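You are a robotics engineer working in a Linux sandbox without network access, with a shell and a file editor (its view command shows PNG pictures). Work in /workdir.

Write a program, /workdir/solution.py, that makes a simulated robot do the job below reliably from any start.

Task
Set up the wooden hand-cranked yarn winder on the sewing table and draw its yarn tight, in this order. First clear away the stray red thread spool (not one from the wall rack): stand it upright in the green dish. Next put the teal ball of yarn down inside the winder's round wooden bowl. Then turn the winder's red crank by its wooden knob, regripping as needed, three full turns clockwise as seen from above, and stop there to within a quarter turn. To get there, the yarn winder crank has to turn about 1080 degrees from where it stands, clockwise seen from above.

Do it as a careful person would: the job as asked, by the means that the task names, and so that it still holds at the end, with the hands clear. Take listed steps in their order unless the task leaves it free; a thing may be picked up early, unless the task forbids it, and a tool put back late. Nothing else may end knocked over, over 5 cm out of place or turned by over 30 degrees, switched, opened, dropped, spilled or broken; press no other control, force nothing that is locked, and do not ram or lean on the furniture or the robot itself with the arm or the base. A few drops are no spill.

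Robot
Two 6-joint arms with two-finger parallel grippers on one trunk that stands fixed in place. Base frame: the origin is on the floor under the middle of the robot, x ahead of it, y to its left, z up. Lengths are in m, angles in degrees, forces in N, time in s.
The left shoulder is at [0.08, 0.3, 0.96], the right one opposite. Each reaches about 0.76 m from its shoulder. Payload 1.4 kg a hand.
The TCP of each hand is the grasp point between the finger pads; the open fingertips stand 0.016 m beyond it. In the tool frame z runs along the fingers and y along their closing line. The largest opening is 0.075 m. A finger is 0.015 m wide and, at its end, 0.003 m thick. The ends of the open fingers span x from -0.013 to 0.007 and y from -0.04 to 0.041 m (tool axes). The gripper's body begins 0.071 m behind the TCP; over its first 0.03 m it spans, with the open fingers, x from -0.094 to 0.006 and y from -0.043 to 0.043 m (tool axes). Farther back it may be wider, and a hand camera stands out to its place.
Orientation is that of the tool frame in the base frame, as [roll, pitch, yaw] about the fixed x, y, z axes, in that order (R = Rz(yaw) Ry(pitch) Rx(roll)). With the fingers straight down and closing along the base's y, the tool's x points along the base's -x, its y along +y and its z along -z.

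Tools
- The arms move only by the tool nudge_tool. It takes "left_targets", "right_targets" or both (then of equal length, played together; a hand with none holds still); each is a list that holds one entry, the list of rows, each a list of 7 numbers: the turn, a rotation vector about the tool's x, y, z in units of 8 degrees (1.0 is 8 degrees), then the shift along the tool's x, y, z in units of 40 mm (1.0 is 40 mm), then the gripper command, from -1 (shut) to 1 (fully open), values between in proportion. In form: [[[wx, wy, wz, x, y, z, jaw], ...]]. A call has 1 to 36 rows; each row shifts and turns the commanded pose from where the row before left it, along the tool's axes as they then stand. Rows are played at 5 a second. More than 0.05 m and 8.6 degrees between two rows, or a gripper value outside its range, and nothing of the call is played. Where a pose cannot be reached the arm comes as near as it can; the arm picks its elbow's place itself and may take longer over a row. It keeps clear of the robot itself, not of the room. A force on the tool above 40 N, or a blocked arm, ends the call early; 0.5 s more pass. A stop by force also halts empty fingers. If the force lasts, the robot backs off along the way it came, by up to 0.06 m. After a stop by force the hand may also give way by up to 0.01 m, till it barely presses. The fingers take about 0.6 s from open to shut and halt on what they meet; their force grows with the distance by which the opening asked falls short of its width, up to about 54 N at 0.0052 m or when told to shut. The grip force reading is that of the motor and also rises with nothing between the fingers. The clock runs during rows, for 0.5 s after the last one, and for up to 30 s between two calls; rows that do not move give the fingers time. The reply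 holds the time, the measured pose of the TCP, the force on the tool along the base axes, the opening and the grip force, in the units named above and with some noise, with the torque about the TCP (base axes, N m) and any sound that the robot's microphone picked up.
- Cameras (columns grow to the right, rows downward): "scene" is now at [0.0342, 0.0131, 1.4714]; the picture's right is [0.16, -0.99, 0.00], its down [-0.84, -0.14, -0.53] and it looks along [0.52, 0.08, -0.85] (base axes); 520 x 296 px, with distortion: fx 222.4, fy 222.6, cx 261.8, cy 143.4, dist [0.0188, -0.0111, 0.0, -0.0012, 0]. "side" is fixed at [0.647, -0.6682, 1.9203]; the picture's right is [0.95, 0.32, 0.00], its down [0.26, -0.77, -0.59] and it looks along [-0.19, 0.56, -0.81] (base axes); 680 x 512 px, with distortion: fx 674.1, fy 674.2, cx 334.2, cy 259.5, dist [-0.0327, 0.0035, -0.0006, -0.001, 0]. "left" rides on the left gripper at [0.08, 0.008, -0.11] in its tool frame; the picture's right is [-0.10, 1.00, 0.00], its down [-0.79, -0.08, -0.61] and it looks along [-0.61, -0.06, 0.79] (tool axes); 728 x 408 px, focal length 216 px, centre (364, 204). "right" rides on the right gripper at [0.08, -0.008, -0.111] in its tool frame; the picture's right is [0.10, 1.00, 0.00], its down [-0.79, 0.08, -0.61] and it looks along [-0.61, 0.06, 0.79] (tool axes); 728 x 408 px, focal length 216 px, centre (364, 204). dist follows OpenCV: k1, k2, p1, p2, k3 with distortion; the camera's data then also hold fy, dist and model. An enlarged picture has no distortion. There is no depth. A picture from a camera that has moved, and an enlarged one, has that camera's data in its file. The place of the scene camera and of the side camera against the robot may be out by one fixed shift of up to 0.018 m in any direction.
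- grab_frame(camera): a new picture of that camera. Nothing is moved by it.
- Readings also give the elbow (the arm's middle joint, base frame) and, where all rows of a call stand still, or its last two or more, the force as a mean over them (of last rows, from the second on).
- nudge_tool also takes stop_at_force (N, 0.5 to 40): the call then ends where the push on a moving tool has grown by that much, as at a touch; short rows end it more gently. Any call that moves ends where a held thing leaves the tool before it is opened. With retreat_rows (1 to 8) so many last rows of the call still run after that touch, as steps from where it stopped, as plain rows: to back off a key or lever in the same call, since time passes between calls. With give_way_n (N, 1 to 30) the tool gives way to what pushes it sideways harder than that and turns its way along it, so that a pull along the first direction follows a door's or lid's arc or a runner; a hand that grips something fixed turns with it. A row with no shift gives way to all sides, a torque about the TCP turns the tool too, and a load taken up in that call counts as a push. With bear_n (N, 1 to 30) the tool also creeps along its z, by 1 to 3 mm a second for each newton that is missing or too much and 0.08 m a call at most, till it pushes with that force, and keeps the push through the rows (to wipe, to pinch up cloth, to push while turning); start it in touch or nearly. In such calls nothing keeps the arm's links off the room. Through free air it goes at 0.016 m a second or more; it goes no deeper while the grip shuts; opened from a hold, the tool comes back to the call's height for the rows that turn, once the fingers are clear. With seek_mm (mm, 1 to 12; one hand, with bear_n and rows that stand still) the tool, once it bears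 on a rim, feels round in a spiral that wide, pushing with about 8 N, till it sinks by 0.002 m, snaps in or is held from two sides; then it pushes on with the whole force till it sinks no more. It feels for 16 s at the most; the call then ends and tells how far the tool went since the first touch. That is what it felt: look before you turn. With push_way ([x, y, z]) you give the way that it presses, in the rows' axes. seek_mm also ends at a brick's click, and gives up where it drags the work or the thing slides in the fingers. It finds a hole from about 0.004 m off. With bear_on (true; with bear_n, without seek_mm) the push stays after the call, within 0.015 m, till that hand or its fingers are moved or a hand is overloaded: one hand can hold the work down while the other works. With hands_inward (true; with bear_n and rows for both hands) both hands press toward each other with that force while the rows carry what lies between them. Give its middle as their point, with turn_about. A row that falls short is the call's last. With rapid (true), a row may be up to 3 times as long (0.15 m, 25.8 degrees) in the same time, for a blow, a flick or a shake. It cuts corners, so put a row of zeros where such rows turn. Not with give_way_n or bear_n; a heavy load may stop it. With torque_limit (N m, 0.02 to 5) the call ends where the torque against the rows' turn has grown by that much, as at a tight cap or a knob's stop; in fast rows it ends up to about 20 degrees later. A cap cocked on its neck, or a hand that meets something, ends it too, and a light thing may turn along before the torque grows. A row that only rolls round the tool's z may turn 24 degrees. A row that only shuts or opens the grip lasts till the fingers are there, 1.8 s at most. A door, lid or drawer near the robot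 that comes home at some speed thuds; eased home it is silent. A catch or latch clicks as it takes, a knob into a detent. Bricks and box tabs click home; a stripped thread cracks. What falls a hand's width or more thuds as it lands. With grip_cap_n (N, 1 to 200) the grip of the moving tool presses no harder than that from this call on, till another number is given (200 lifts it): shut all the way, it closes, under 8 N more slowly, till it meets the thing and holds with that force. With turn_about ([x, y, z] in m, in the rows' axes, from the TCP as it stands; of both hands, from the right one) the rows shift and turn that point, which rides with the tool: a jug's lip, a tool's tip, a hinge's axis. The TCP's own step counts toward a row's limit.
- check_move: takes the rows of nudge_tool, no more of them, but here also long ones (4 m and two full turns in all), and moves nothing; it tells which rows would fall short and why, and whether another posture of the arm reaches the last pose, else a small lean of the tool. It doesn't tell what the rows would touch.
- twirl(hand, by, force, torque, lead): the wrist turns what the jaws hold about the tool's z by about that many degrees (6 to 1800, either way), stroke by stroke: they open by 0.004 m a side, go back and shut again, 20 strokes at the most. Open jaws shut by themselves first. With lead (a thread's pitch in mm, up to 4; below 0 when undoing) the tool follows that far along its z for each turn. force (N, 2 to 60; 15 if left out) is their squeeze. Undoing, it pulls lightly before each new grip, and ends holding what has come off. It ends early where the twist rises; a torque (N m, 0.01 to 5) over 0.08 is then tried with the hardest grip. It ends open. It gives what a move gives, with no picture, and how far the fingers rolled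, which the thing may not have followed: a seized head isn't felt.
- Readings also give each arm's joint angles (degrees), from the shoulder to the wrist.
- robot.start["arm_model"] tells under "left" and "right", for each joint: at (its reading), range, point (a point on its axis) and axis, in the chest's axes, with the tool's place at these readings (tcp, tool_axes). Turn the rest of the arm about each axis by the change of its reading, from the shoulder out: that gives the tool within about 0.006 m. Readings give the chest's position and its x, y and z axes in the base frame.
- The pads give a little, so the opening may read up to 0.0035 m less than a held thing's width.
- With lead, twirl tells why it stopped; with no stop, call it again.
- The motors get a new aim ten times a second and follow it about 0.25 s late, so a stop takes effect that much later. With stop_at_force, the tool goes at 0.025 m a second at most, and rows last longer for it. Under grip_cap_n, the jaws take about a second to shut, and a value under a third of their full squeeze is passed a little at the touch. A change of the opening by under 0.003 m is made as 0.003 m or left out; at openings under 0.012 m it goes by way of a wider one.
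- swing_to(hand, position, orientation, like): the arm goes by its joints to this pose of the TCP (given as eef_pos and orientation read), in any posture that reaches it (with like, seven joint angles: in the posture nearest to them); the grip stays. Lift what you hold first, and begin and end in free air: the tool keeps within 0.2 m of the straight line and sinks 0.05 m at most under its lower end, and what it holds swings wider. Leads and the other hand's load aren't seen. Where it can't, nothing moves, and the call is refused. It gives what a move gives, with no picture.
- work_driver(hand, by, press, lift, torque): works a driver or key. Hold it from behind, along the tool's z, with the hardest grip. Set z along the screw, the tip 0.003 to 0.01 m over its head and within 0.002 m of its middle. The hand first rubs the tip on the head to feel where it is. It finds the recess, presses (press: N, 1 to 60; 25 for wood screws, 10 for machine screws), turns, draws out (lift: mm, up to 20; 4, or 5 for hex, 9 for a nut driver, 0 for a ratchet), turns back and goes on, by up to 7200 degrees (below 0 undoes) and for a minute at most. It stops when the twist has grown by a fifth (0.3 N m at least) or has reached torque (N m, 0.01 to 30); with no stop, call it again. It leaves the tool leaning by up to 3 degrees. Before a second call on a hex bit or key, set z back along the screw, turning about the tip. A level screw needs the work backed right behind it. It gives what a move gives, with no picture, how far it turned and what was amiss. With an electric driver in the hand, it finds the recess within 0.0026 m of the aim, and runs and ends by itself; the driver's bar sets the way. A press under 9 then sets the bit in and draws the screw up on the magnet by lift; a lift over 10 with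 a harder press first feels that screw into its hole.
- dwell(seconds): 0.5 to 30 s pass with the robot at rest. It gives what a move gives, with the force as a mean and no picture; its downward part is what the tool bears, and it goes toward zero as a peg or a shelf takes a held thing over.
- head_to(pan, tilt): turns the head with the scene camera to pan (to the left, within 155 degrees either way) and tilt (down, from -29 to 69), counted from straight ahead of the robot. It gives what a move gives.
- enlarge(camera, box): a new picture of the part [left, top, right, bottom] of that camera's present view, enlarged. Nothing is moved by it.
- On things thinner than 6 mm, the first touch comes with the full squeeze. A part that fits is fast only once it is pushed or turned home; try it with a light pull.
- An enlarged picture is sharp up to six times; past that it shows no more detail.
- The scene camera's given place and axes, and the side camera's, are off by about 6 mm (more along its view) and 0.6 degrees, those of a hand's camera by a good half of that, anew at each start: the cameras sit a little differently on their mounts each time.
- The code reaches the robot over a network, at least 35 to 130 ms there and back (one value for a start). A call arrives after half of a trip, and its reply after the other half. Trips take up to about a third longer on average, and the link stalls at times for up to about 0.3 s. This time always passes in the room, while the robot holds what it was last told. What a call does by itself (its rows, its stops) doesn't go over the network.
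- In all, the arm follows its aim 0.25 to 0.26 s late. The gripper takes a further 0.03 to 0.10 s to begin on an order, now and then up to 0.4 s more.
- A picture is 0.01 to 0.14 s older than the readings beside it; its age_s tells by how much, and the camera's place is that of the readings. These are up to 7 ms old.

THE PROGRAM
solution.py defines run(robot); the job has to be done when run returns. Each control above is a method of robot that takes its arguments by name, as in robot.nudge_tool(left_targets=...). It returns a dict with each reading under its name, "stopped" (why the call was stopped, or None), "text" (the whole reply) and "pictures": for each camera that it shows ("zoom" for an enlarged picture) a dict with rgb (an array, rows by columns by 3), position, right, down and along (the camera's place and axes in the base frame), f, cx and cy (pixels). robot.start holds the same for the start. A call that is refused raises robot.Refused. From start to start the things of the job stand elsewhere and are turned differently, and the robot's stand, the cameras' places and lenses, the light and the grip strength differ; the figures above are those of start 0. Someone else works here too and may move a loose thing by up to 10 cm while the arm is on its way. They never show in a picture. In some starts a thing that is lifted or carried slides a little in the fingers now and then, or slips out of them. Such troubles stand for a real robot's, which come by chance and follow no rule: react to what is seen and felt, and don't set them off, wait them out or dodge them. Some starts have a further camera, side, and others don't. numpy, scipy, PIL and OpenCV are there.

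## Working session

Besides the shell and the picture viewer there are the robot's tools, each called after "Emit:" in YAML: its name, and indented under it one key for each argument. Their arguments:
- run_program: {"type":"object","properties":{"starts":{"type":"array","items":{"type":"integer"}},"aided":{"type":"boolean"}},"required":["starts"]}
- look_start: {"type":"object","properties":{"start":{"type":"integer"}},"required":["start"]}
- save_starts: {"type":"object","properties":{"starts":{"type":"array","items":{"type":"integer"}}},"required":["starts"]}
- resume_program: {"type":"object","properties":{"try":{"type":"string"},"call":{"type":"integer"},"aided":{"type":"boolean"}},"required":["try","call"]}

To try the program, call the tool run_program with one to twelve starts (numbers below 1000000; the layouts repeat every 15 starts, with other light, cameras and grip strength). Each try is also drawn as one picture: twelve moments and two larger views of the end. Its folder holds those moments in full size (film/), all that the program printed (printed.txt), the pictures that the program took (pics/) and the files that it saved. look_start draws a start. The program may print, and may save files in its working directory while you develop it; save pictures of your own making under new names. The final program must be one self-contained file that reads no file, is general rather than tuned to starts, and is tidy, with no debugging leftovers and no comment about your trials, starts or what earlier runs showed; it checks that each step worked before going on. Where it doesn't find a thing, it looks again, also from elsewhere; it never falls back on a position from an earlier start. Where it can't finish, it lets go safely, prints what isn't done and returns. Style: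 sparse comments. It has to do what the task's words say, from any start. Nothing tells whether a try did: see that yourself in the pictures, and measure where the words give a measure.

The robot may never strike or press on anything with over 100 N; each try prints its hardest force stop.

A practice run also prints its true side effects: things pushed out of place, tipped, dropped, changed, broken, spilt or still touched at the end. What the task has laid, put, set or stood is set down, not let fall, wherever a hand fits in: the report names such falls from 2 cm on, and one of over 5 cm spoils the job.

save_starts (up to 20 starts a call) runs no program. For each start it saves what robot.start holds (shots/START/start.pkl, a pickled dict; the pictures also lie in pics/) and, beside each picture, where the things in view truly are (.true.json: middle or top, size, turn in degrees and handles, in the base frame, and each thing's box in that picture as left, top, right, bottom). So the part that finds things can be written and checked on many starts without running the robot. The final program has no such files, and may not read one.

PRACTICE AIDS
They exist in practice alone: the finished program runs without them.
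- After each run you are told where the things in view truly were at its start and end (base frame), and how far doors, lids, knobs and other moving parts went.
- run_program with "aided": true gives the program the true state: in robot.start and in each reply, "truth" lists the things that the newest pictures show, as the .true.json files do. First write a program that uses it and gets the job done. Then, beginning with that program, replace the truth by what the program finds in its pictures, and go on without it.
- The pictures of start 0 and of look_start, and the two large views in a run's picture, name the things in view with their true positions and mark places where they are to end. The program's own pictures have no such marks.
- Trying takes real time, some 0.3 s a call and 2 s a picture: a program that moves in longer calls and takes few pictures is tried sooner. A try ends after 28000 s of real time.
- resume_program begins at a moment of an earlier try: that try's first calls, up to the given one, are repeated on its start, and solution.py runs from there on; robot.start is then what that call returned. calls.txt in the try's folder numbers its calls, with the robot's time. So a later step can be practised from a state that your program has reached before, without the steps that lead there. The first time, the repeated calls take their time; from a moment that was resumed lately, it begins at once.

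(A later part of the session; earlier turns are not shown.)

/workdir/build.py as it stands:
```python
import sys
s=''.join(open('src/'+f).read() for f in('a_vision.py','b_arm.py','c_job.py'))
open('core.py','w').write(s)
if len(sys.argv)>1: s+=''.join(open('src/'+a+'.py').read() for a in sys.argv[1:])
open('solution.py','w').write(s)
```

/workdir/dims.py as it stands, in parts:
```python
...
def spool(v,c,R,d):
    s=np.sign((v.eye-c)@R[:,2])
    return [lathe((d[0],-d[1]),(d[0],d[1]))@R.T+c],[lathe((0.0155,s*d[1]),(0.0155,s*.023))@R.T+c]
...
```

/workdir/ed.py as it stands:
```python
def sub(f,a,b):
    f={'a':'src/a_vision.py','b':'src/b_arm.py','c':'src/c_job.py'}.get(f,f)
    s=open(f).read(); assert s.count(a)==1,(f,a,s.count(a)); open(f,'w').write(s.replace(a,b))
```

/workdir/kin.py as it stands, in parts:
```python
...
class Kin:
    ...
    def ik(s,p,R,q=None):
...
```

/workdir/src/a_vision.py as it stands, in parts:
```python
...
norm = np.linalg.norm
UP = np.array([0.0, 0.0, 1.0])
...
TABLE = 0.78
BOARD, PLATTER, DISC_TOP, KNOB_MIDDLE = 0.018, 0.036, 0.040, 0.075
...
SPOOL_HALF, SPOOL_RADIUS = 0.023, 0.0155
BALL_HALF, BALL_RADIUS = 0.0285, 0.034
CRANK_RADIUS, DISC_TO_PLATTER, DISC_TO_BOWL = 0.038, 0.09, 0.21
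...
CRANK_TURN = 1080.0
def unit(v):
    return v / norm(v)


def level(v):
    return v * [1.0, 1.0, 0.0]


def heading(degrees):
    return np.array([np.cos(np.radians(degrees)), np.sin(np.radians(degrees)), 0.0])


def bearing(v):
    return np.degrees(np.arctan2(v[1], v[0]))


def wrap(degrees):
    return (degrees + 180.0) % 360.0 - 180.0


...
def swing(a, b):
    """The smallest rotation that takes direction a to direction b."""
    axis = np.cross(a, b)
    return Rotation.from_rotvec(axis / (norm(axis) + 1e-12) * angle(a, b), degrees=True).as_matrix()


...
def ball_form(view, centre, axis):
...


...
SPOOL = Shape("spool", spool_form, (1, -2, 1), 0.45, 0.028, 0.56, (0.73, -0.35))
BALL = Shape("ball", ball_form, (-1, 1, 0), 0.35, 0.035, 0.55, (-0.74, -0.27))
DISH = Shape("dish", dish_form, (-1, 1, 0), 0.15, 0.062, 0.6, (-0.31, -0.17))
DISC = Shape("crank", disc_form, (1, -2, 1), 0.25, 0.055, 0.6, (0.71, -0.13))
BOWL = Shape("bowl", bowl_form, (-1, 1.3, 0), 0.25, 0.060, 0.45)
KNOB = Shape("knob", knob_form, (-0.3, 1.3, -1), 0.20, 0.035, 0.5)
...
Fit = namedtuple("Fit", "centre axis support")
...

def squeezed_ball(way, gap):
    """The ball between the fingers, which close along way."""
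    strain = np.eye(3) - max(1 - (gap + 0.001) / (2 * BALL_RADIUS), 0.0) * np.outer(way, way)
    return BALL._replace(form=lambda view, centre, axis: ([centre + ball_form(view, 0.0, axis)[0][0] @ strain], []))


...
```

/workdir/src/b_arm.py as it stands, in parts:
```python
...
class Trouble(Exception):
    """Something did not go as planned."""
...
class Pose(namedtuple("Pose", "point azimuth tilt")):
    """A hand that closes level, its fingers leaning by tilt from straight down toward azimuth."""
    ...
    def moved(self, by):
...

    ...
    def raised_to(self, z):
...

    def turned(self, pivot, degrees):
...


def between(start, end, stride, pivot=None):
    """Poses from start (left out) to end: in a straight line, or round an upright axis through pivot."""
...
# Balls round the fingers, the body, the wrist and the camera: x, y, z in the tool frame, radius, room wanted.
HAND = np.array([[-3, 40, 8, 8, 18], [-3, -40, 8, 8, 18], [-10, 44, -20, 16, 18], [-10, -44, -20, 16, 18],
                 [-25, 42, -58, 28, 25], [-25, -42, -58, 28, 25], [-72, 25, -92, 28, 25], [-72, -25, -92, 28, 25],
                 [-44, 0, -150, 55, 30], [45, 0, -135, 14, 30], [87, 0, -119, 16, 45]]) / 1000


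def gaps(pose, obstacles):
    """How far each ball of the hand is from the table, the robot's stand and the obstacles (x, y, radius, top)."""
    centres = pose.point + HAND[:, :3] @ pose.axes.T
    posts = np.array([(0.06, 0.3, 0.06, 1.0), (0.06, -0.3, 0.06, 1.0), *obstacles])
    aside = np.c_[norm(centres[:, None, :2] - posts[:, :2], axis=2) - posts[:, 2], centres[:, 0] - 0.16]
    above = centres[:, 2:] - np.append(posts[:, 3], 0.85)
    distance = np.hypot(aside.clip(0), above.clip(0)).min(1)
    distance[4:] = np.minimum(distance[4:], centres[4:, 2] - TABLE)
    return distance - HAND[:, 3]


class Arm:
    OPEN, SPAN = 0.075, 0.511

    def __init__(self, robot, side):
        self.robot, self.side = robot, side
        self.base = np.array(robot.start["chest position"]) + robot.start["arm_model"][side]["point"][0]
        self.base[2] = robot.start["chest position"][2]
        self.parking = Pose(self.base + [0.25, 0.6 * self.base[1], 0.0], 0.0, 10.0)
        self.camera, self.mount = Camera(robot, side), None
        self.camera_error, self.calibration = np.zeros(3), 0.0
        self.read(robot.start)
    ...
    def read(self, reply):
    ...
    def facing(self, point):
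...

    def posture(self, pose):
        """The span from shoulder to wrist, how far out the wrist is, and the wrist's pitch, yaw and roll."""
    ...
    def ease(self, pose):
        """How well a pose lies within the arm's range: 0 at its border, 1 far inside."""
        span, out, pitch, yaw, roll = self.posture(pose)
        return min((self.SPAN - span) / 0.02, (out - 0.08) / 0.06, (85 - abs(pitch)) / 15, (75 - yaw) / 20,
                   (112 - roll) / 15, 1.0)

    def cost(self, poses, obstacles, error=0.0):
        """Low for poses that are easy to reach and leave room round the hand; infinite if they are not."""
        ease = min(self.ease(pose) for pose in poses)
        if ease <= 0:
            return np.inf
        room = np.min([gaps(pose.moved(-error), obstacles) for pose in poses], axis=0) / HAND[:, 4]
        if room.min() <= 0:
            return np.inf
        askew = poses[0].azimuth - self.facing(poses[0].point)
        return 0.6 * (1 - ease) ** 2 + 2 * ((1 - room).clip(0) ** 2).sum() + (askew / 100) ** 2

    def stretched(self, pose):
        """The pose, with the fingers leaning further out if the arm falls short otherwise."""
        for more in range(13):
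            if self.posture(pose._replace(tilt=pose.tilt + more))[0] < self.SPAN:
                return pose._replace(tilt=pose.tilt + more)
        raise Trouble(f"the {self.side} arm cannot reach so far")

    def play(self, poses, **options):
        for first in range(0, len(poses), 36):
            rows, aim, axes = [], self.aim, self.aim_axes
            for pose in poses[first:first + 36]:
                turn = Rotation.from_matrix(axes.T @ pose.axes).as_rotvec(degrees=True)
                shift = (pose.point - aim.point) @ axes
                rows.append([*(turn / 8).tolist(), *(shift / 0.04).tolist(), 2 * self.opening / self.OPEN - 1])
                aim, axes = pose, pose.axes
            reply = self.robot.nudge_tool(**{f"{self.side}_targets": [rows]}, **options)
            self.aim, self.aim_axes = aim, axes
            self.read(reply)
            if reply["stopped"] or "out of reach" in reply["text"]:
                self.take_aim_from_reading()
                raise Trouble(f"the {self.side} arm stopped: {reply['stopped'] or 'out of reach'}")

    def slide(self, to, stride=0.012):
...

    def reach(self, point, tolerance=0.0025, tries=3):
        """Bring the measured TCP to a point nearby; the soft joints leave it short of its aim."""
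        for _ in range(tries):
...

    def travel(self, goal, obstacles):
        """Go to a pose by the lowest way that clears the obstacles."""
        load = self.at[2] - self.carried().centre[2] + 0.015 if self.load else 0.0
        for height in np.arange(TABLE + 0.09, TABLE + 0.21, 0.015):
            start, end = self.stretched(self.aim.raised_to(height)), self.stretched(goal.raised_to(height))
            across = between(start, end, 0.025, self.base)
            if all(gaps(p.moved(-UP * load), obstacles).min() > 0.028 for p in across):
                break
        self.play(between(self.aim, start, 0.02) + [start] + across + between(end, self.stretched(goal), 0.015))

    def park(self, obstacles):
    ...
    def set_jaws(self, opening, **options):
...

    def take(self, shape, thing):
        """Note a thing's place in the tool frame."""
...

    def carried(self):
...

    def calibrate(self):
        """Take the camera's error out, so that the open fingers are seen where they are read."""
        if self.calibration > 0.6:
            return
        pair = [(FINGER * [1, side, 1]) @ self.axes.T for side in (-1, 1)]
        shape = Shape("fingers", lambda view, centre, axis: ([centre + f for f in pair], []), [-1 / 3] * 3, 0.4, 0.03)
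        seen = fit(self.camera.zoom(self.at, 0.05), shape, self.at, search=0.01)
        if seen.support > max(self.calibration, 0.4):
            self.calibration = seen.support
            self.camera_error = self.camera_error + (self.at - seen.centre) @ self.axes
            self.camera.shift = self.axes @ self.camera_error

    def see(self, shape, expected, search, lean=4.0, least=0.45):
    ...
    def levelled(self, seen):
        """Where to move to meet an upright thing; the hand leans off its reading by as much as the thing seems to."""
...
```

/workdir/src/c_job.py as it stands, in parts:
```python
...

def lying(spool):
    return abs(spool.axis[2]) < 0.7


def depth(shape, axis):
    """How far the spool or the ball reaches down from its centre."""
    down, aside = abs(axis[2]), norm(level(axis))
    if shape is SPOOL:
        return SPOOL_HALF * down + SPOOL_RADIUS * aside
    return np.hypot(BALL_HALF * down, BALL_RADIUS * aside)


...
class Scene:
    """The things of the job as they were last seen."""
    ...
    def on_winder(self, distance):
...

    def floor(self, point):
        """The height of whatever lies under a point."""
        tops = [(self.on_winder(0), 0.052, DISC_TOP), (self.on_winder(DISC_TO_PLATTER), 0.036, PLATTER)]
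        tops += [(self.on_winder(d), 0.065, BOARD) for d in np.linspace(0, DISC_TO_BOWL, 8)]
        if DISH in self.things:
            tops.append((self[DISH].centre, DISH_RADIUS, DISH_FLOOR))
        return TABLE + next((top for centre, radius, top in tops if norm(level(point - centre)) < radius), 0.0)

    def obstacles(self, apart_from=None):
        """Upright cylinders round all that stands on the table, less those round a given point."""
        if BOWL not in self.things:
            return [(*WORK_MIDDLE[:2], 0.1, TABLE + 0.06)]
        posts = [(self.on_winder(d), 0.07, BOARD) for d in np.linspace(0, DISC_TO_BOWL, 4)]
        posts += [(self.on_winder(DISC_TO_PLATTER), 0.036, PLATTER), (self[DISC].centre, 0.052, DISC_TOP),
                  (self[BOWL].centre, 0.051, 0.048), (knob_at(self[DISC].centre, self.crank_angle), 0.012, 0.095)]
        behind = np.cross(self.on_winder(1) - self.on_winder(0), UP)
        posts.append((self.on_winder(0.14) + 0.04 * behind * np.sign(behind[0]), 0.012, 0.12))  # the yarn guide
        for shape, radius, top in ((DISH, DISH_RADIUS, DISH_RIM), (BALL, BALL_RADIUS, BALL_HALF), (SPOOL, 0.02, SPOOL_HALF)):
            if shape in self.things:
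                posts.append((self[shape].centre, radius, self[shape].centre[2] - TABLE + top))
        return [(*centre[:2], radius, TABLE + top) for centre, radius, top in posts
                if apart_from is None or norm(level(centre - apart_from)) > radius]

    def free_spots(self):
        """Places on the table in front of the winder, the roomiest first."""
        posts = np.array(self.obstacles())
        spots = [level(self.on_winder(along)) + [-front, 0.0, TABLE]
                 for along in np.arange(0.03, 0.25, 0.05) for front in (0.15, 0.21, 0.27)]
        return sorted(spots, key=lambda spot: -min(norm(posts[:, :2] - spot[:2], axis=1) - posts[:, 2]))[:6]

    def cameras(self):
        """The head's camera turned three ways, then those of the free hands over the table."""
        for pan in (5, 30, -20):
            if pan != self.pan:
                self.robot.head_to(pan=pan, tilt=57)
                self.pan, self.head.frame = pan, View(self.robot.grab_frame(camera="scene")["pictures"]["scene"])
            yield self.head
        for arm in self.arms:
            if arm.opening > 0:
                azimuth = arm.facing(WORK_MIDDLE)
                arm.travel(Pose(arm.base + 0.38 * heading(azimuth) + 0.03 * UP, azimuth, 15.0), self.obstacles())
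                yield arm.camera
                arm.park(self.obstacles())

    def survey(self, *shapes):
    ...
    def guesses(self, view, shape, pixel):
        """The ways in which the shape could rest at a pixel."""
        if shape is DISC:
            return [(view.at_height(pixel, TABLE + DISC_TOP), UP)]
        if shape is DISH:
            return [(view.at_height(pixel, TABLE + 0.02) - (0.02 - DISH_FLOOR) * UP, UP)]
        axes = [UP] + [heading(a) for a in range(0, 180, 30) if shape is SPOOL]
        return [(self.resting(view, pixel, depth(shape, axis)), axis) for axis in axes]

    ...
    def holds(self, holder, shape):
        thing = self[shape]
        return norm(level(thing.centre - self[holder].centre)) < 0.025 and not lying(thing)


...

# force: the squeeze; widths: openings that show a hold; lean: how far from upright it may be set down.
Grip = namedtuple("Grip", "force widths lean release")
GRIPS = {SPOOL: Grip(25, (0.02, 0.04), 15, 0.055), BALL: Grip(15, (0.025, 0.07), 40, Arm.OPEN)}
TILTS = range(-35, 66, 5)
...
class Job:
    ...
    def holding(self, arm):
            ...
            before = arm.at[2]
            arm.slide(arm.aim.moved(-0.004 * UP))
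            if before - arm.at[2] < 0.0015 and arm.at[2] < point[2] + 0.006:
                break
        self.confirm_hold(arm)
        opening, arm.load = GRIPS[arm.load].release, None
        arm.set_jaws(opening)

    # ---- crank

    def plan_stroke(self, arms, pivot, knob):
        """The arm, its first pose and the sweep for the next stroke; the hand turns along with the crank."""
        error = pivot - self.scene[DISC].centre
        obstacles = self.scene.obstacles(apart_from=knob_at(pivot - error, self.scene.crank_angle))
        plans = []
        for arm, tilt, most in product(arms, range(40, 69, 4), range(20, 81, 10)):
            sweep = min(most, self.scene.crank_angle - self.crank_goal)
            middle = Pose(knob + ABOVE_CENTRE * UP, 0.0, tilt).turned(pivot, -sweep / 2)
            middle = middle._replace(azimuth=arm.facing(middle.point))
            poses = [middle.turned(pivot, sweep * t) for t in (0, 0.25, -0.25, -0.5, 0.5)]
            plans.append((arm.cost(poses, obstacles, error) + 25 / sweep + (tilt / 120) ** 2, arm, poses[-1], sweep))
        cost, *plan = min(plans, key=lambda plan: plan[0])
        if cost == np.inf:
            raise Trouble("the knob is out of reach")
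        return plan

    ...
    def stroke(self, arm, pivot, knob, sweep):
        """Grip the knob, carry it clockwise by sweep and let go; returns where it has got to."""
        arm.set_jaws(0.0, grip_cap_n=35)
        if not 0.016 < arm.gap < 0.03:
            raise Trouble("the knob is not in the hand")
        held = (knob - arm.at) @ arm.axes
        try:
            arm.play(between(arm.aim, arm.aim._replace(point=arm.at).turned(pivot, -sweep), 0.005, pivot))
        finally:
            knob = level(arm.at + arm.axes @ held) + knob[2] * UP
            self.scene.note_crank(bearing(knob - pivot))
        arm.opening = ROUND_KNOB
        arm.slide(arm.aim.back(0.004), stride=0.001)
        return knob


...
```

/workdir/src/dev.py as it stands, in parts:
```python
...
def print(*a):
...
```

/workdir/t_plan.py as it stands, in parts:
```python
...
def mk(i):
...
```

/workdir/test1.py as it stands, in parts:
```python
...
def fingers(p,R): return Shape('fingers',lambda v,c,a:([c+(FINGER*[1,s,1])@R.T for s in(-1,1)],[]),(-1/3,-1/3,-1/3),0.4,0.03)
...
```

View /workdir/a.png

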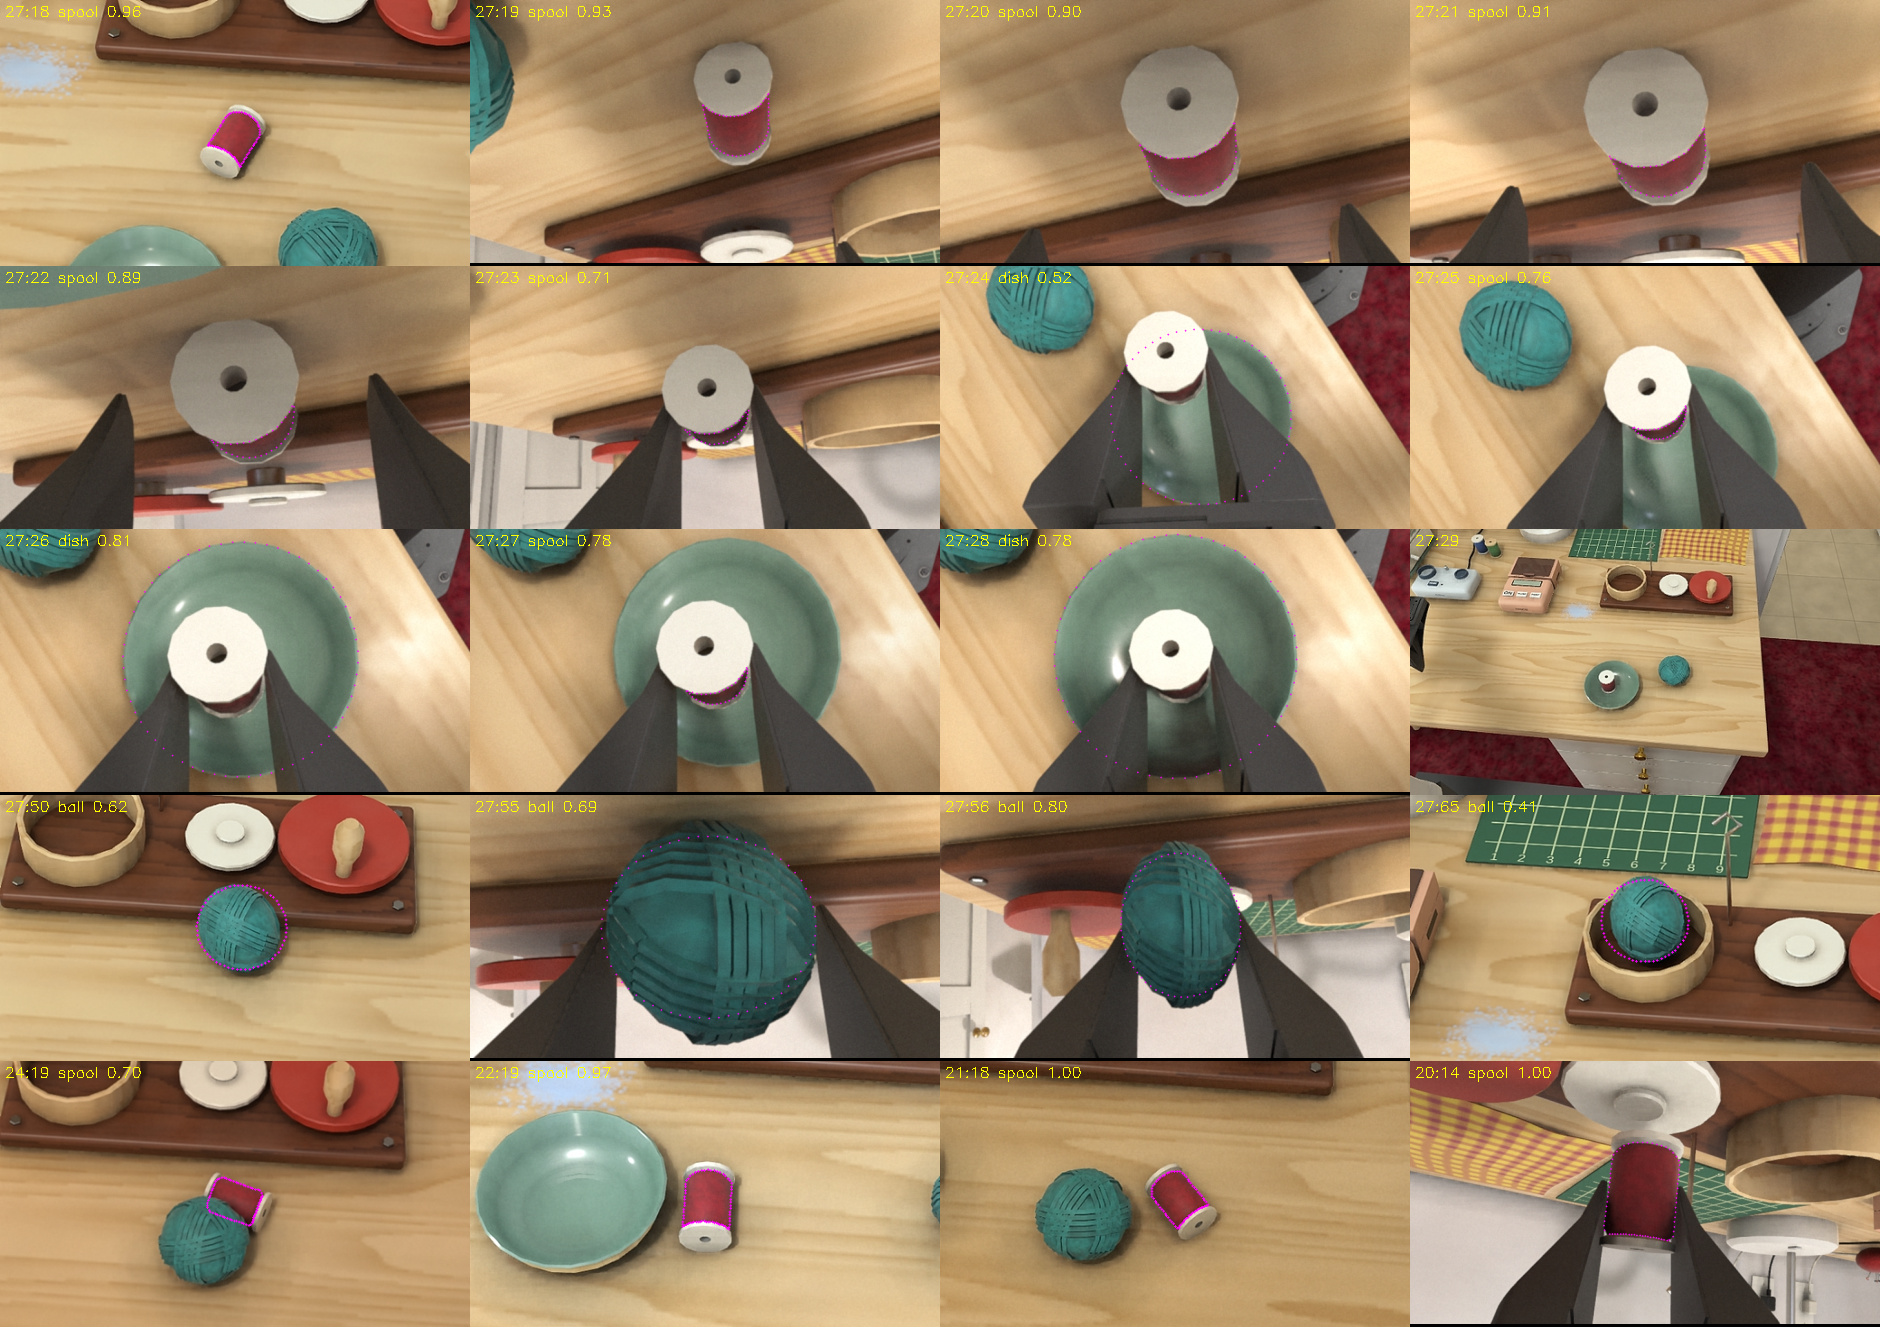

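```bash
cd /workdir && python3 - <<'E'
from ed import sub
sub('b','''def gaps(pose, obstacles):
    """How far each ball of the hand is from the table, the robot's stand and the obstacles (x, y, radius, top)."""
    centres = pose.point + HAND[:, :3] @ pose.axes.T
''','''def gaps(pose, obstacles, opening=OPEN):
    """How far each ball of the hand is from the table, the robot's stand and the obstacles (x, y, radius, top)."""
    balls = HAND[:, :3].copy()
    balls[:6, 1] -= np.sign(balls[:6, 1]) * (OPEN - opening) / 2
    centres = pose.point + balls @ pose.axes.T
''')
sub('b','''HAND = np.array([[-3, 40, 8, 8, 18], [-3, -40, 8, 8, 18], [-10, 44, -20, 16, 18], [-10, -44, -20, 16, 18],
''','''HAND = np.array([[-3, 39, 10, 4, 18], [-3, -39, 10, 4, 18], [-10, 42, -20, 13, 18], [-10, -42, -20, 13, 18],
''')
sub('b','''[87, 0, -119, 16, 45]]) / 1000
''','''[87, 0, -119, 16, 45]]) / 1000
OPEN = 0.075
''')
sub('b','    OPEN, SPAN = 0.075, 0.511\n','    SPAN, PITCH = 0.511, 85.0\n')
sub('b','(85 - abs(pitch)) / 15','(self.PITCH - abs(pitch)) / 15')
sub('b','def cost(self, poses, obstacles, error=0.0):','def cost(self, poses, obstacles, opening=OPEN, error=0.0):')
sub('b','gaps(pose.moved(-error), obstacles) for','gaps(pose.moved(-error), obstacles, opening) for')
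sub('b','''    def stretched(self, pose):
        """The pose, with the fingers leaning further out if the arm falls short otherwise."""
        for more in range(13):
            if self.posture(pose._replace(tilt=pose.tilt + more))[0] < self.SPAN:
                return pose._replace(tilt=pose.tilt + more)
        raise Trouble(f"the {self.side} arm cannot reach so far")

    def play(self, poses, **options):
''','''    def stretched(self, pose, most=12):
        """The pose, with the fingers leaning further out if the arm falls short otherwise."""
        for more in range(most + 1):
            span, _, pitch, _, _ = self.posture(pose._replace(tilt=pose.tilt + more))
            if span < self.SPAN and pitch < self.PITCH:
                return pose._replace(tilt=pose.tilt + more)
        return pose

    def play(self, poses, **options):
        poses = [step for start, end in zip([self.aim, *poses], poses) for step in between(start, end, 0.04)]
''')
sub('b','''            start, end = self.stretched(self.aim.raised_to(height)), self.stretched(goal.raised_to(height))
            across = between(start, end, 0.025, self.base)
''','''            start, end = self.aim.raised_to(height), goal.raised_to(height)
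            across = [self.stretched(p, 40) for p in [start, *between(start, end, 0.025, self.base)]]
''')
sub('b','''self.play(between(self.aim, start, 0.02) + [start] + across + between(end, self.stretched(goal), 0.015))''',
'''self.play(between(self.aim, across[0], 0.02) + across + between(across[-1], self.stretched(goal), 0.015))''')
s=open('src/b_arm.py').read().replace('self.OPEN','OPEN');open('src/b_arm.py','w').write(s)
f='src/c_job.py'
s=open(f).read().replace('Arm.OPEN','OPEN');open(f,'w').write(s)
sub('c','''def depth(shape, axis):
    """How far the spool or the ball reaches down from its centre."""
    down, aside = abs(axis[2]), norm(level(axis))
    if shape is SPOOL:
        return SPOOL_HALF * down + SPOOL_RADIUS * aside
    return np.hypot(BALL_HALF * down, BALL_RADIUS * aside)
''','''def extent(shape, axis, way=UP):
    """How far the spool or the ball reaches from its centre in some direction."""
    along, across = abs(axis @ way), norm(np.cross(axis, way))
    if shape is SPOOL:
        return SPOOL_HALF * along + SPOOL_RADIUS * across
    return np.hypot(BALL_HALF * along, BALL_RADIUS * across)
''')
sub('c','''def lying(spool):
    return abs(spool.axis[2]) < 0.7''','''def lying(thing):
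    return abs(thing.axis[2]) < 0.7''')
sub('c','''        posts = [(self.on_winder(d), 0.07, BOARD) for d in np.linspace(0, DISC_TO_BOWL, 4)]
        posts += [(self.on_winder(DISC_TO_PLATTER)''','''        posts = [(self.on_winder(DISC_TO_PLATTER)''')
sub('c','''        return [(*centre[:2], radius, TABLE + top) for centre, radius, top in posts
                if apart_from is None or norm(level(centre - apart_from)) > radius]
''','''        if apart_from is not None:
            posts = [post for post in posts if norm(level(post[0] - apart_from)) > post[1]]
        return [(*centre[:2], radius, TABLE + top) for centre, radius, top in posts + self.board()]
''')
sub('c','''        tops += [(self.on_winder(d), 0.065, BOARD) for d in np.linspace(0, DISC_TO_BOWL, 8)]
''','''        tops += self.board()
''')
sub('c','''    def floor(self, point):''','''    def board(self):
        return [(self.on_winder(d), 0.062, BOARD) for d in np.linspace(-0.005, DISC_TO_BOWL + 0.005, 8)]

    def floor(self, point):''')
s=open(f).read()
a=s.index('    def free_spots(self):'); b=s.index('    def cameras(self):')
s=s[:a]+'''    def free_spots(self, apart_from=None):
        """Places on the table in front of the winder with nothing near."""
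        posts = np.array(self.obstacles(apart_from))
        spots = [level(self.on_winder(along)) + [-front, 0.0, TABLE]
                 for along in np.arange(0.02, 0.35, 0.08) for front in (0.17, 0.27)]
        return [spot for spot in spots if min(norm(posts[:, :2] - spot[:2], axis=1) - posts[:, 2]) > 0.05]

'''+s[b:]
s=s.replace("range(0, 180, 30) if shape is SPOOL]","range(0, 180, 30)]").replace("depth(shape, axis)), axis)","extent(shape, axis)), axis)")
s=s.replace("< 0.025 and not lying(thing)","< 0.025 and not (shape is SPOOL and lying(thing))")
a=s.index('# force: the squeeze'); b=s.index('    # ---- crank')
s=s[:a]+'''GRIP_FORCE = {SPOOL: 25, BALL: 15, KNOB: 35}
STANDOFF, HOVER, ABOVE_CENTRE, ROUND_KNOB = 0.11, 0.065, 0.005, 0.052
DETOUR = 4.0


def grasp_point(thing):
    return thing.centre + (0.008 if lying(thing) else ABOVE_CENTRE) * UP


def opening_for(shape, axis, hand_axes):
    return min(2 * extent(shape, axis, hand_axes[:, 1]) + 0.028, OPEN)


def all_round(arm, point):
    return [Pose(point, arm.facing(point) + askew, tilt) for askew in range(-105, 106, 15) for tilt in range(-35, 66, 5)]


def costs(arm, poses, obstacles, opening, lift):
    """The cost of each pose together with the ways in and out."""
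    return np.array([arm.cost([p, p.back(0.04), p.back(STANDOFF), p.moved(lift * UP)], obstacles, opening) for p in poses])


class Releases:
    """The poses in which an arm can set a thing down on one of some floors."""

    def __init__(self, scene, arm, shape, floors, may_lie=False):
        self.shape, self.may_lie, self.poses, self.costs = shape, may_lie, [], []
        for floor in floors:
            poses = all_round(arm, floor + (extent(shape, UP) + ABOVE_CENTRE) * UP)
            self.poses += poses
            self.costs = np.append(self.costs, costs(arm, poses, scene.obstacles(apart_from=floor), OPEN, HOVER))
        self.axes = np.array([p.axes for p in self.poses])
        self.toward_arms = np.array([[unit(level(a.base - p.point)) for a in scene.arms] for p in self.poses])

    def best(self, held_axis):
        """The cost and the pose of the best release for a thing whose axis lies so in the tool frame."""
        if not self.poses:
            return np.inf, None
        axes = self.axes @ held_axis
        lean = np.degrees(np.arccos(abs(axes[:, 2]).clip(0, 1)))
        if self.shape is BALL:
            extra = (np.minimum(lean, 90 - lean) / 40) ** 2
        else:
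            # A spool that stays lying is easiest to stand up later if it points at one of the arms.
            pointing = abs((self.toward_arms * axes[:, None]).sum(2)).max(1)
            as_it_lies = np.where(self.may_lie & (lean > 80), DETOUR + 10 * (1 - pointing), np.inf)
            extra = np.where(lean < 18, (lean / 15) ** 2, as_it_lies)
        best = np.argmin(self.costs + extra)
        return self.costs[best] + extra[best], self.poses[best]


class Job:
    def __init__(self, robot):
        self.robot = robot
        self.arms = [Arm(robot, side) for side in ("left", "right")]
        self.scene = Scene(robot, self.arms)
        self.crank_goal, self.delivered = None, set()
        self.steps = [("stand the spool in the dish", lambda: self.transfer(SPOOL, DISH)),
                      ("put the ball in the bowl", lambda: self.transfer(BALL, BOWL)),
                      ("turn the crank three turns", self.wind)]
        self.left_to_do = self.steps

    def check(self):
        """Look at the table with the hands clear and note which steps are still to do."""
        self.clear_hands()
        self.scene.survey(DISC, DISH, BALL, SPOOL)
        if self.crank_goal is None:
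            self.crank_goal = self.scene.crank_angle - CRANK_TURN
        done = (SPOOL in self.delivered and self.scene.holds(DISH, SPOOL),
                BALL in self.delivered and self.scene.holds(BOWL, BALL),
                self.scene.crank_angle - self.crank_goal < 30)
        self.left_to_do = [step for step, ok in zip(self.steps, done) if not ok]

    def clear_hands(self):
        for arm in self.arms:
            if arm.load:
                arm.set_jaws(0.0)
                if arm.holding():
                    self.put_aside(arm)
            arm.load = None
            if arm.opening == 0:
                arm.set_jaws(OPEN)
            arm.park(self.scene.obstacles())

    # ---- spool and ball

    def grasps(self, arm, shape):
        thing = self.scene[shape]
        point = grasp_point(thing)
        poses = all_round(arm, point)
        if shape is SPOOL and lying(thing):
            askew = [wrap(bearing(thing.axis) + turn - arm.facing(point)) for turn in range(0, 360, 90)]
            poses = [Pose(point, arm.facing(point) + a, tilt) for a in askew for tilt in range(-35, 66, 5)]
        obstacles = self.scene.obstacles(apart_from=point)
        for pose in poses:
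            cost, = costs(arm, [pose], obstacles, opening_for(shape, thing.axis, pose.axes), 0.05)
            if cost < np.inf:
                yield cost + ((pose.tilt - 35) / 100) ** 2, pose

    def plan_grasp(self, shape, holder):
        """The arm and the grasp that take a thing to its holder, or else to a better place to try again from."""
        thing, best = self.scene[shape], (np.inf, None, None)
        grasps = {arm: list(self.grasps(arm, shape)) for arm in self.arms}
        for detour, floors in ((0.0, [self.scene[holder].centre]), (DETOUR, self.scene.free_spots(thing.centre))):
            for arm in self.arms:
                if grasps[arm] and detour < best[0]:
                    releases = Releases(self.scene, arm, shape, floors, may_lie=detour > 0)
                    plans = [(detour + cost + releases.best(thing.axis @ pose.axes)[0], arm, pose) for cost, pose in grasps[arm]]
                    best = min(best, *plans, key=lambda plan: plan[0])
        if best[0] == np.inf:
            raise Trouble(f"no hand can take the {shape.name}")
        return best[1:]

    def transfer(self, shape, holder):
        arm, grasp = self.plan_grasp(shape, holder)
        self.pick(arm, grasp, shape)
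        for _ in range(3):
            try:
                return self.deliver(arm, holder)
            except NotSeen as trouble:
                print(f"Trouble: {trouble}")
                aside = arm.aim.raised_to(TABLE + 0.11).turned(arm.base, 35 * np.sign(arm.base[1]))
                arm.travel(aside, self.scene.obstacles())
                self.scene.survey(DISC, DISH)

    def pick(self, arm, grasp, shape):
        thing = self.scene[shape]
        arm.travel(grasp.back(STANDOFF), self.scene.obstacles())
        arm.calibrate()
        arm.opening = opening_for(shape, thing.axis, grasp.axes)
        axis, lean = thing.axis, 10 if lying(thing) else 1.5
        for search, back in ((0.035, 0.055), (0.012, 0.03), (0.01, 0.0), (0.01, 0.0)):
            thing = arm.see(shape, thing._replace(axis=axis), search, lean)
            arm.reach(grasp_point(thing) - back * arm.axes[:, 2])
        arm.take(shape, thing)
        self.delivered.discard(shape)
        arm.set_jaws(0.0, grip_cap_n=GRIP_FORCE[shape])
        arm.play([arm.aim] * 4)
        arm.confirm_hold()
        del self.scene.things[shape]
        arm.slide(arm.aim.moved(0.045 * UP))
        self.look_at_load(arm)

    def look_at_load(self, arm):
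        """See where the held thing sits; it may have slid in the fingers."""
        arm.confirm_hold()
        load = arm.carried()
        if arm.load is SPOOL:
            seen = arm.see(SPOOL, load, 0.025, least=0.0)
        else:
            squeeze = (arm.gap + 0.001) / (2 * extent(BALL, load.axis, arm.axes[:, 1]))
            seen = arm.see(squeezed_ball(arm.axes[:, 1], squeeze), load, 0.025, lean=0.0, least=0.0)
        if seen.support > 0.5:
            arm.take(arm.load, seen)

    def carry(self, arm, releases):
        """Carry the load to just above the best of the releases, and return that release."""
        cost, release = releases.best(arm.held.axis)
        if cost == np.inf:
            raise Trouble(f"the {arm.side} hand cannot set the {arm.load.name} down there as it holds it")
        hover = release.moved(HOVER * UP - 0.02 * heading(arm.facing(release.point)))
        arm.travel(hover, self.scene.obstacles())
        arm.reach(hover.point, tolerance=0.008, tries=1)
        return release

    def deliver(self, arm, holder):
        shape, target = arm.load, self.scene[holder]
        self.carry(arm, Releases(self.scene, arm, shape, [target.centre]))
        for search, height in ((0.035, 0.035), (0.012, 0.008)):
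            target = arm.see(holder, target._replace(axis=UP), search)
            self.look_at_load(arm)
            point = self.resting_point(arm, target)
            arm.reach(point + height * UP)
        arm.see(holder, target._replace(axis=UP), 0.012, least=0.3)
        self.set_down(arm, point, self.scene[holder].centre)
        self.delivered.add(shape)

    def put_aside(self, arm):
        release = self.carry(arm, Releases(self.scene, arm, arm.load, self.scene.free_spots(), may_lie=True))
        spot = level(release.point) + TABLE * UP
        self.look_at_load(arm)
        point = self.resting_point(arm, Fit(spot, UP, 0.0))
        for height in (0.03, 0.008):
            arm.reach(point + height * UP)
        self.set_down(arm, point, spot)

    def resting_point(self, arm, floor):
        """Where the TCP will be when its load stands on a floor."""
        load, righted = arm.carried(), swing(floor.axis, UP)
        return arm.levelled(floor) + extent(arm.load, righted @ load.axis) * UP - righted @ (load.centre - arm.at)

    def set_down(self, arm, point, floor):
        """Lower the load until the hand stops following, and let go."""
        for _ in range(8):
            before = arm.at[2]
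            arm.slide(arm.aim.moved(-0.004 * UP))
            if before - arm.at[2] < 0.0015 and arm.at[2] < point[2] + 0.006:
                break
        arm.confirm_hold()
        shape, axis = arm.load, arm.carried().axis
        self.scene.things[shape], arm.load = Fit(floor + extent(shape, axis) * UP, axis, 0.0), None
        arm.set_jaws(opening_for(shape, axis, arm.axes))

'''+s[b:]
s=s.replace("arm.cost(poses, obstacles, error)","arm.cost(poses, obstacles, OPEN, error)").replace("grip_cap_n=35","grip_cap_n=GRIP_FORCE[KNOB]")
open(f,'w').write(s)
sub('a','''def squeezed_ball(way, gap):
    """The ball between the fingers, which close along way."""
    strain = np.eye(3) - max(1 - (gap + 0.001) / (2 * BALL_RADIUS), 0.0) * np.outer(way, way)
    return BALL._replace(form=lambda view, centre, axis: ([centre + ball_form(view, 0.0, axis)[0][0] @ strain], []))
''','''def squeezed_ball(way, share):
    """The ball squeezed to a share of its width along way."""
    strain = np.eye(3) - max(1 - share, 0.0) * np.outer(way, way)
    return BALL._replace(form=lambda view, centre, axis: ([centre + ball_form(view, 0.0, axis)[0][0] @ strain], []))
''')
sub('b','''    def calibrate(self):''','''    def holding(self):
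        return self.opening == 0 and self.gap > 0.016

    def confirm_hold(self):
        if not self.holding():
            raise Trouble(f"the {self.load.name} is not in the hand")

    def calibrate(self):''')
E
python3 build.py dev dev_drop
cat > t_cover.py <<'E'
from t_plan import *
import sys
rng=np.random.default_rng(int(sys.argv[1]));N=int(sys.argv[2]);res=[]
def walk(arm,path):
    bad=[]
    K=kin.Kin(j.robot.start['arm_model'][arm.side],j.robot.start['chest position']);q=None
    for p in path:
        q,e=K.ik(p.point,p.axes,q)
        if e>2e-3: bad.append(round(e*1000))
    return bad
for n in range(N):
    i=int(rng.integers(15));j=mk(i);S=j.scene;T=S.things
    a,b=T[SPOOL].centre,T[DISH].centre;del T[SPOOL]
    while True:
        c=a+(b-a)*rng.uniform(0,1.05)+np.r_[rng.normal(0,.05,2),0];ax=heading(rng.uniform(0,180))
        ends=[c+s*ax*.02 for s in(-1,0,1)];fl=[S.floor(e) for e in ends]
        P=np.array(S.obstacles());d=lambda e,P:norm(P[:,:2]-e[:2],axis=1)-P[:,2]
        hi=P[P[:,3]>fl[1]+.003]
        if len(set(fl))==1 and all((abs(d(e,hi))>.015).all() for e in ends) and (d(c,hi)>0).sum()>=len(hi)-(abs(fl[1]-.784)<1e-4) and c[0]>a[0]-.37: break
    c[2]=fl[1]+SPOOL_RADIUS;T[SPOOL]=Fit(c,ax,1);o=f"{i} {c} {bearing(ax):.0f} fl{fl[1]:.3f}:";t0=time.time();ok=0
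    for k in range(4):
        try: arm,g=j.plan_grasp(SPOOL,DISH)
        except Trouble as e: o+=' NOPLAN';break
        path=[];arm.play=lambda p:path.extend(p);arm.aim=arm.parking;arm.load=None
        arm.travel(g.back(STANDOFF),S.obstacles());path+=[g];th=T.pop(SPOOL);h=th.axis@g.axes
        cost,r=Releases(S,arm,SPOOL,[T[DISH].centre]).best(h);fin=cost<np.inf
        if not fin: cost,r=Releases(S,arm,SPOOL,S.free_spots(),True).best(h)
        arm.aim=g.moved(.045*UP);arm.at=arm.aim.point;arm.axes=g.axes;arm.take(SPOOL,th._replace(centre=th.centre+.045*UP))
        arm.travel(r.moved(HOVER*UP-.02*heading(arm.facing(r.point))),S.obstacles());path+=[r]
        arm.aim=r.back(.085);arm.load=None;arm.travel(arm.parking,S.obstacles())
        ax=r.axes@h;up=abs(ax[2])>.7
        o+=f" [{arm.side[0]} {'ends' if abs(h[1])>.7 else 'side'} {g.azimuth-arm.facing(g.point):.0f}/{g.tilt} -> {r.azimuth-arm.facing(r.point):.0f}/{r.tilt} {'DISH' if fin else 'up' if up else 'lie'} c{cost:.1f} {walk(arm,path) or ''}]"
        if fin: ok=k+1;break
        T[SPOOL]=Fit(level(r.point)+(TABLE+(SPOOL_HALF if up else SPOOL_RADIUS))*UP,UP if up else unit(level(ax)),1)
    res.append(ok);print(o,f"{time.time()-t0:.0f}s",flush=True)
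print(np.bincount(res))
E
(OMP_NUM_THREADS=1 python3 t_cover.py 1 18 > c1.txt 2>&1 & OMP_NUM_THREADS=1 python3 t_cover.py 2 18 > c2.txt 2>&1; wait); cat c1.txt c2.txt | cut -c1-260
```

```text
7 [0.524 0.107 0.795] 99 fl0.780: [l side -58/50 -> -105/-35 DISH c1.2 ] 1s
7 [0.458 0.183 0.799] 24 fl0.784: [l side 41/45 -> -105/-35 DISH c1.5 ] 1s
5 [0.466 0.055 0.795] 175 fl0.780: [l side 26/50 -> -90/-35 DISH c1.1 ] 1s
6 [0.548 0.199 0.795] 95 fl0.780: [l ends 17/25 -> 0/10 lie c4.0 ] [l side -90/-25 -> 0/50 DISH c1.4 ] 2s
13 [0.5   0.06  0.795] 92 fl0.780: [l side -59/45 -> -90/-35 DISH c1.3 ] 1s
6 [0.465 0.224 0.799] 123 fl0.784: [l side -46/45 -> 105/-35 DISH c1.5 ] 1s
11 [0.415 0.233 0.795] 85 fl0.780: [l ends 6/15 -> -15/10 lie c4.0 ] [l side 75/45 -> -90/-35 DISH c1.3 ] 3s
11 [0.408 0.119 0.795] 159 fl0.780: [l side 7/45 -> -90/-35 DISH c1.3 ] 1s
1 [0.509 0.079 0.795] 118 fl0.780: [l side -36/40 -> -105/-35 DISH c2.1 ] 1s
9 [0.52  0.127 0.795] 146 fl0.780: [l side -14/45 -> -75/-35 DISH c1.2 ] 0s
4 [0.503 0.062 0.795] 137 fl0.780: [l side -14/40 -> -75/-35 DISH c1.7 ] 1s
5 [0.448 0.076 0.795] 76 fl0.780: [l ends 16/10 -> -15/15 lie c4.0 ] [l side -105/-20 -> -30/55 DISH c2.1 ] 3s
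7 [0.592 0.193 0.795] 20 fl0.780: [l ends -59/35 -> 0/10 lie c4.0 ] [l side -90/-30 -> 0/50 DISH c0.8 ] 2s
9 [0.452 0.144 0.795] 142 fl0.780: [l side -16/40 -> -75/-35 DISH c1.7 ] 1s
10 [0.454 0.073 0.795] 90 fl0.780: [l side -60/50 -> -90/-35 DISH c1.0 ] 1s
11 [0.501 0.134 0.795] 138 fl0.780: [l side -21/40 -> -90/-35 DISH c1.8 ] 1s
11 [0.527 0.115 0.795] 53 fl0.780: [l side -105/-35 -> -45/50 DISH c0.7 ] 1s
7 [0.48  0.057 0.795] 113 fl0.780: [l side -37/40 -> -105/-35 DISH c2.1 ] 1s
[ 0 14  4]
12 [ 0.568 -0.052  0.795] 108 fl0.780: [l side -37/45 -> 90/-35 DISH c1.4 ] 1s
3 [0.459 0.093 0.795] 78 fl0.780: [l side -75/45 -> -90/-35 DISH c1.3 ] 1s
10 [0.512 0.11  0.795] 123 fl0.780: [l side -34/40 -> -90/-35 DISH c1.9 ] 1s
10 [0.481 0.118 0.795] 92 fl0.780: [l side -65/45 -> -90/-35 DISH c1.3 ] 1s
10 [0.372 0.199 0.799] 85 fl0.784: [l side 103/-35 -> -30/50 DISH c0.6 ] 1s
13 [0.324 0.114 0.795] 36 fl0.780: [l side -108/-35 -> -45/50 DISH c0.7 ] 1s
6 [0.54  0.19  0.795] 73 fl0.780: [l ends -4/25 -> 0/10 lie c4.0 ] [l side -90/-25 -> 0/50 DISH c1.4 ] 2s
13 [0.51  0.082 0.795] 79 fl0.780: [l side -75/45 -> -90/-35 DISH c1.3 ] 1s
7 [0.476 0.063 0.795] 125 fl0.780: [l side -26/40 -> -105/-35 DISH c2.1 ] 1s
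13 [0.511 0.153 0.795] 18 fl0.780: [l side 36/45 -> -90/-35 DISH c1.3 ] 1s
7 [0.515 0.107 0.795] 33 fl0.780: [l side 56/45 -> -105/-35 DISH c1.5 ] 1s
0 [ 0.519 -0.16   0.795] 112 fl0.780: [r side 95/-15 -> 0/60 DISH c3.0 [15, 42]] 1s
9 [0.388 0.105 0.795] 124 fl0.780: [l side -25/40 -> -75/-35 DISH c1.7 ] 1s
7 [0.477 0.114 0.795] 2 fl0.780: [l ends -64/10 -> 0/10 lie c4.0 ] [l side -90/-30 -> 0/50 DISH c0.8 ] 2s
9 [0.484 0.117 0.795] 66 fl0.780: [r side 21/40 -> -105/-35 up c2.1 ] [r side 0/35 -> 0/35 DISH c0.0 ] 4s
12 [0.522 0.072 0.795] 38 fl0.780: [l side -116/-15 -> -30/60 DISH c3.1 ] 2s
11 [0.459 0.095 0.795] 164 fl0.780: [l side 11/45 -> -90/-35 DISH c1.3 ] 1s
6 [0.484 0.36  0.795] 101 fl0.780: [l side 93/-35 -> 0/50 DISH c0.5 ] 0s
[ 0 15  3]
```

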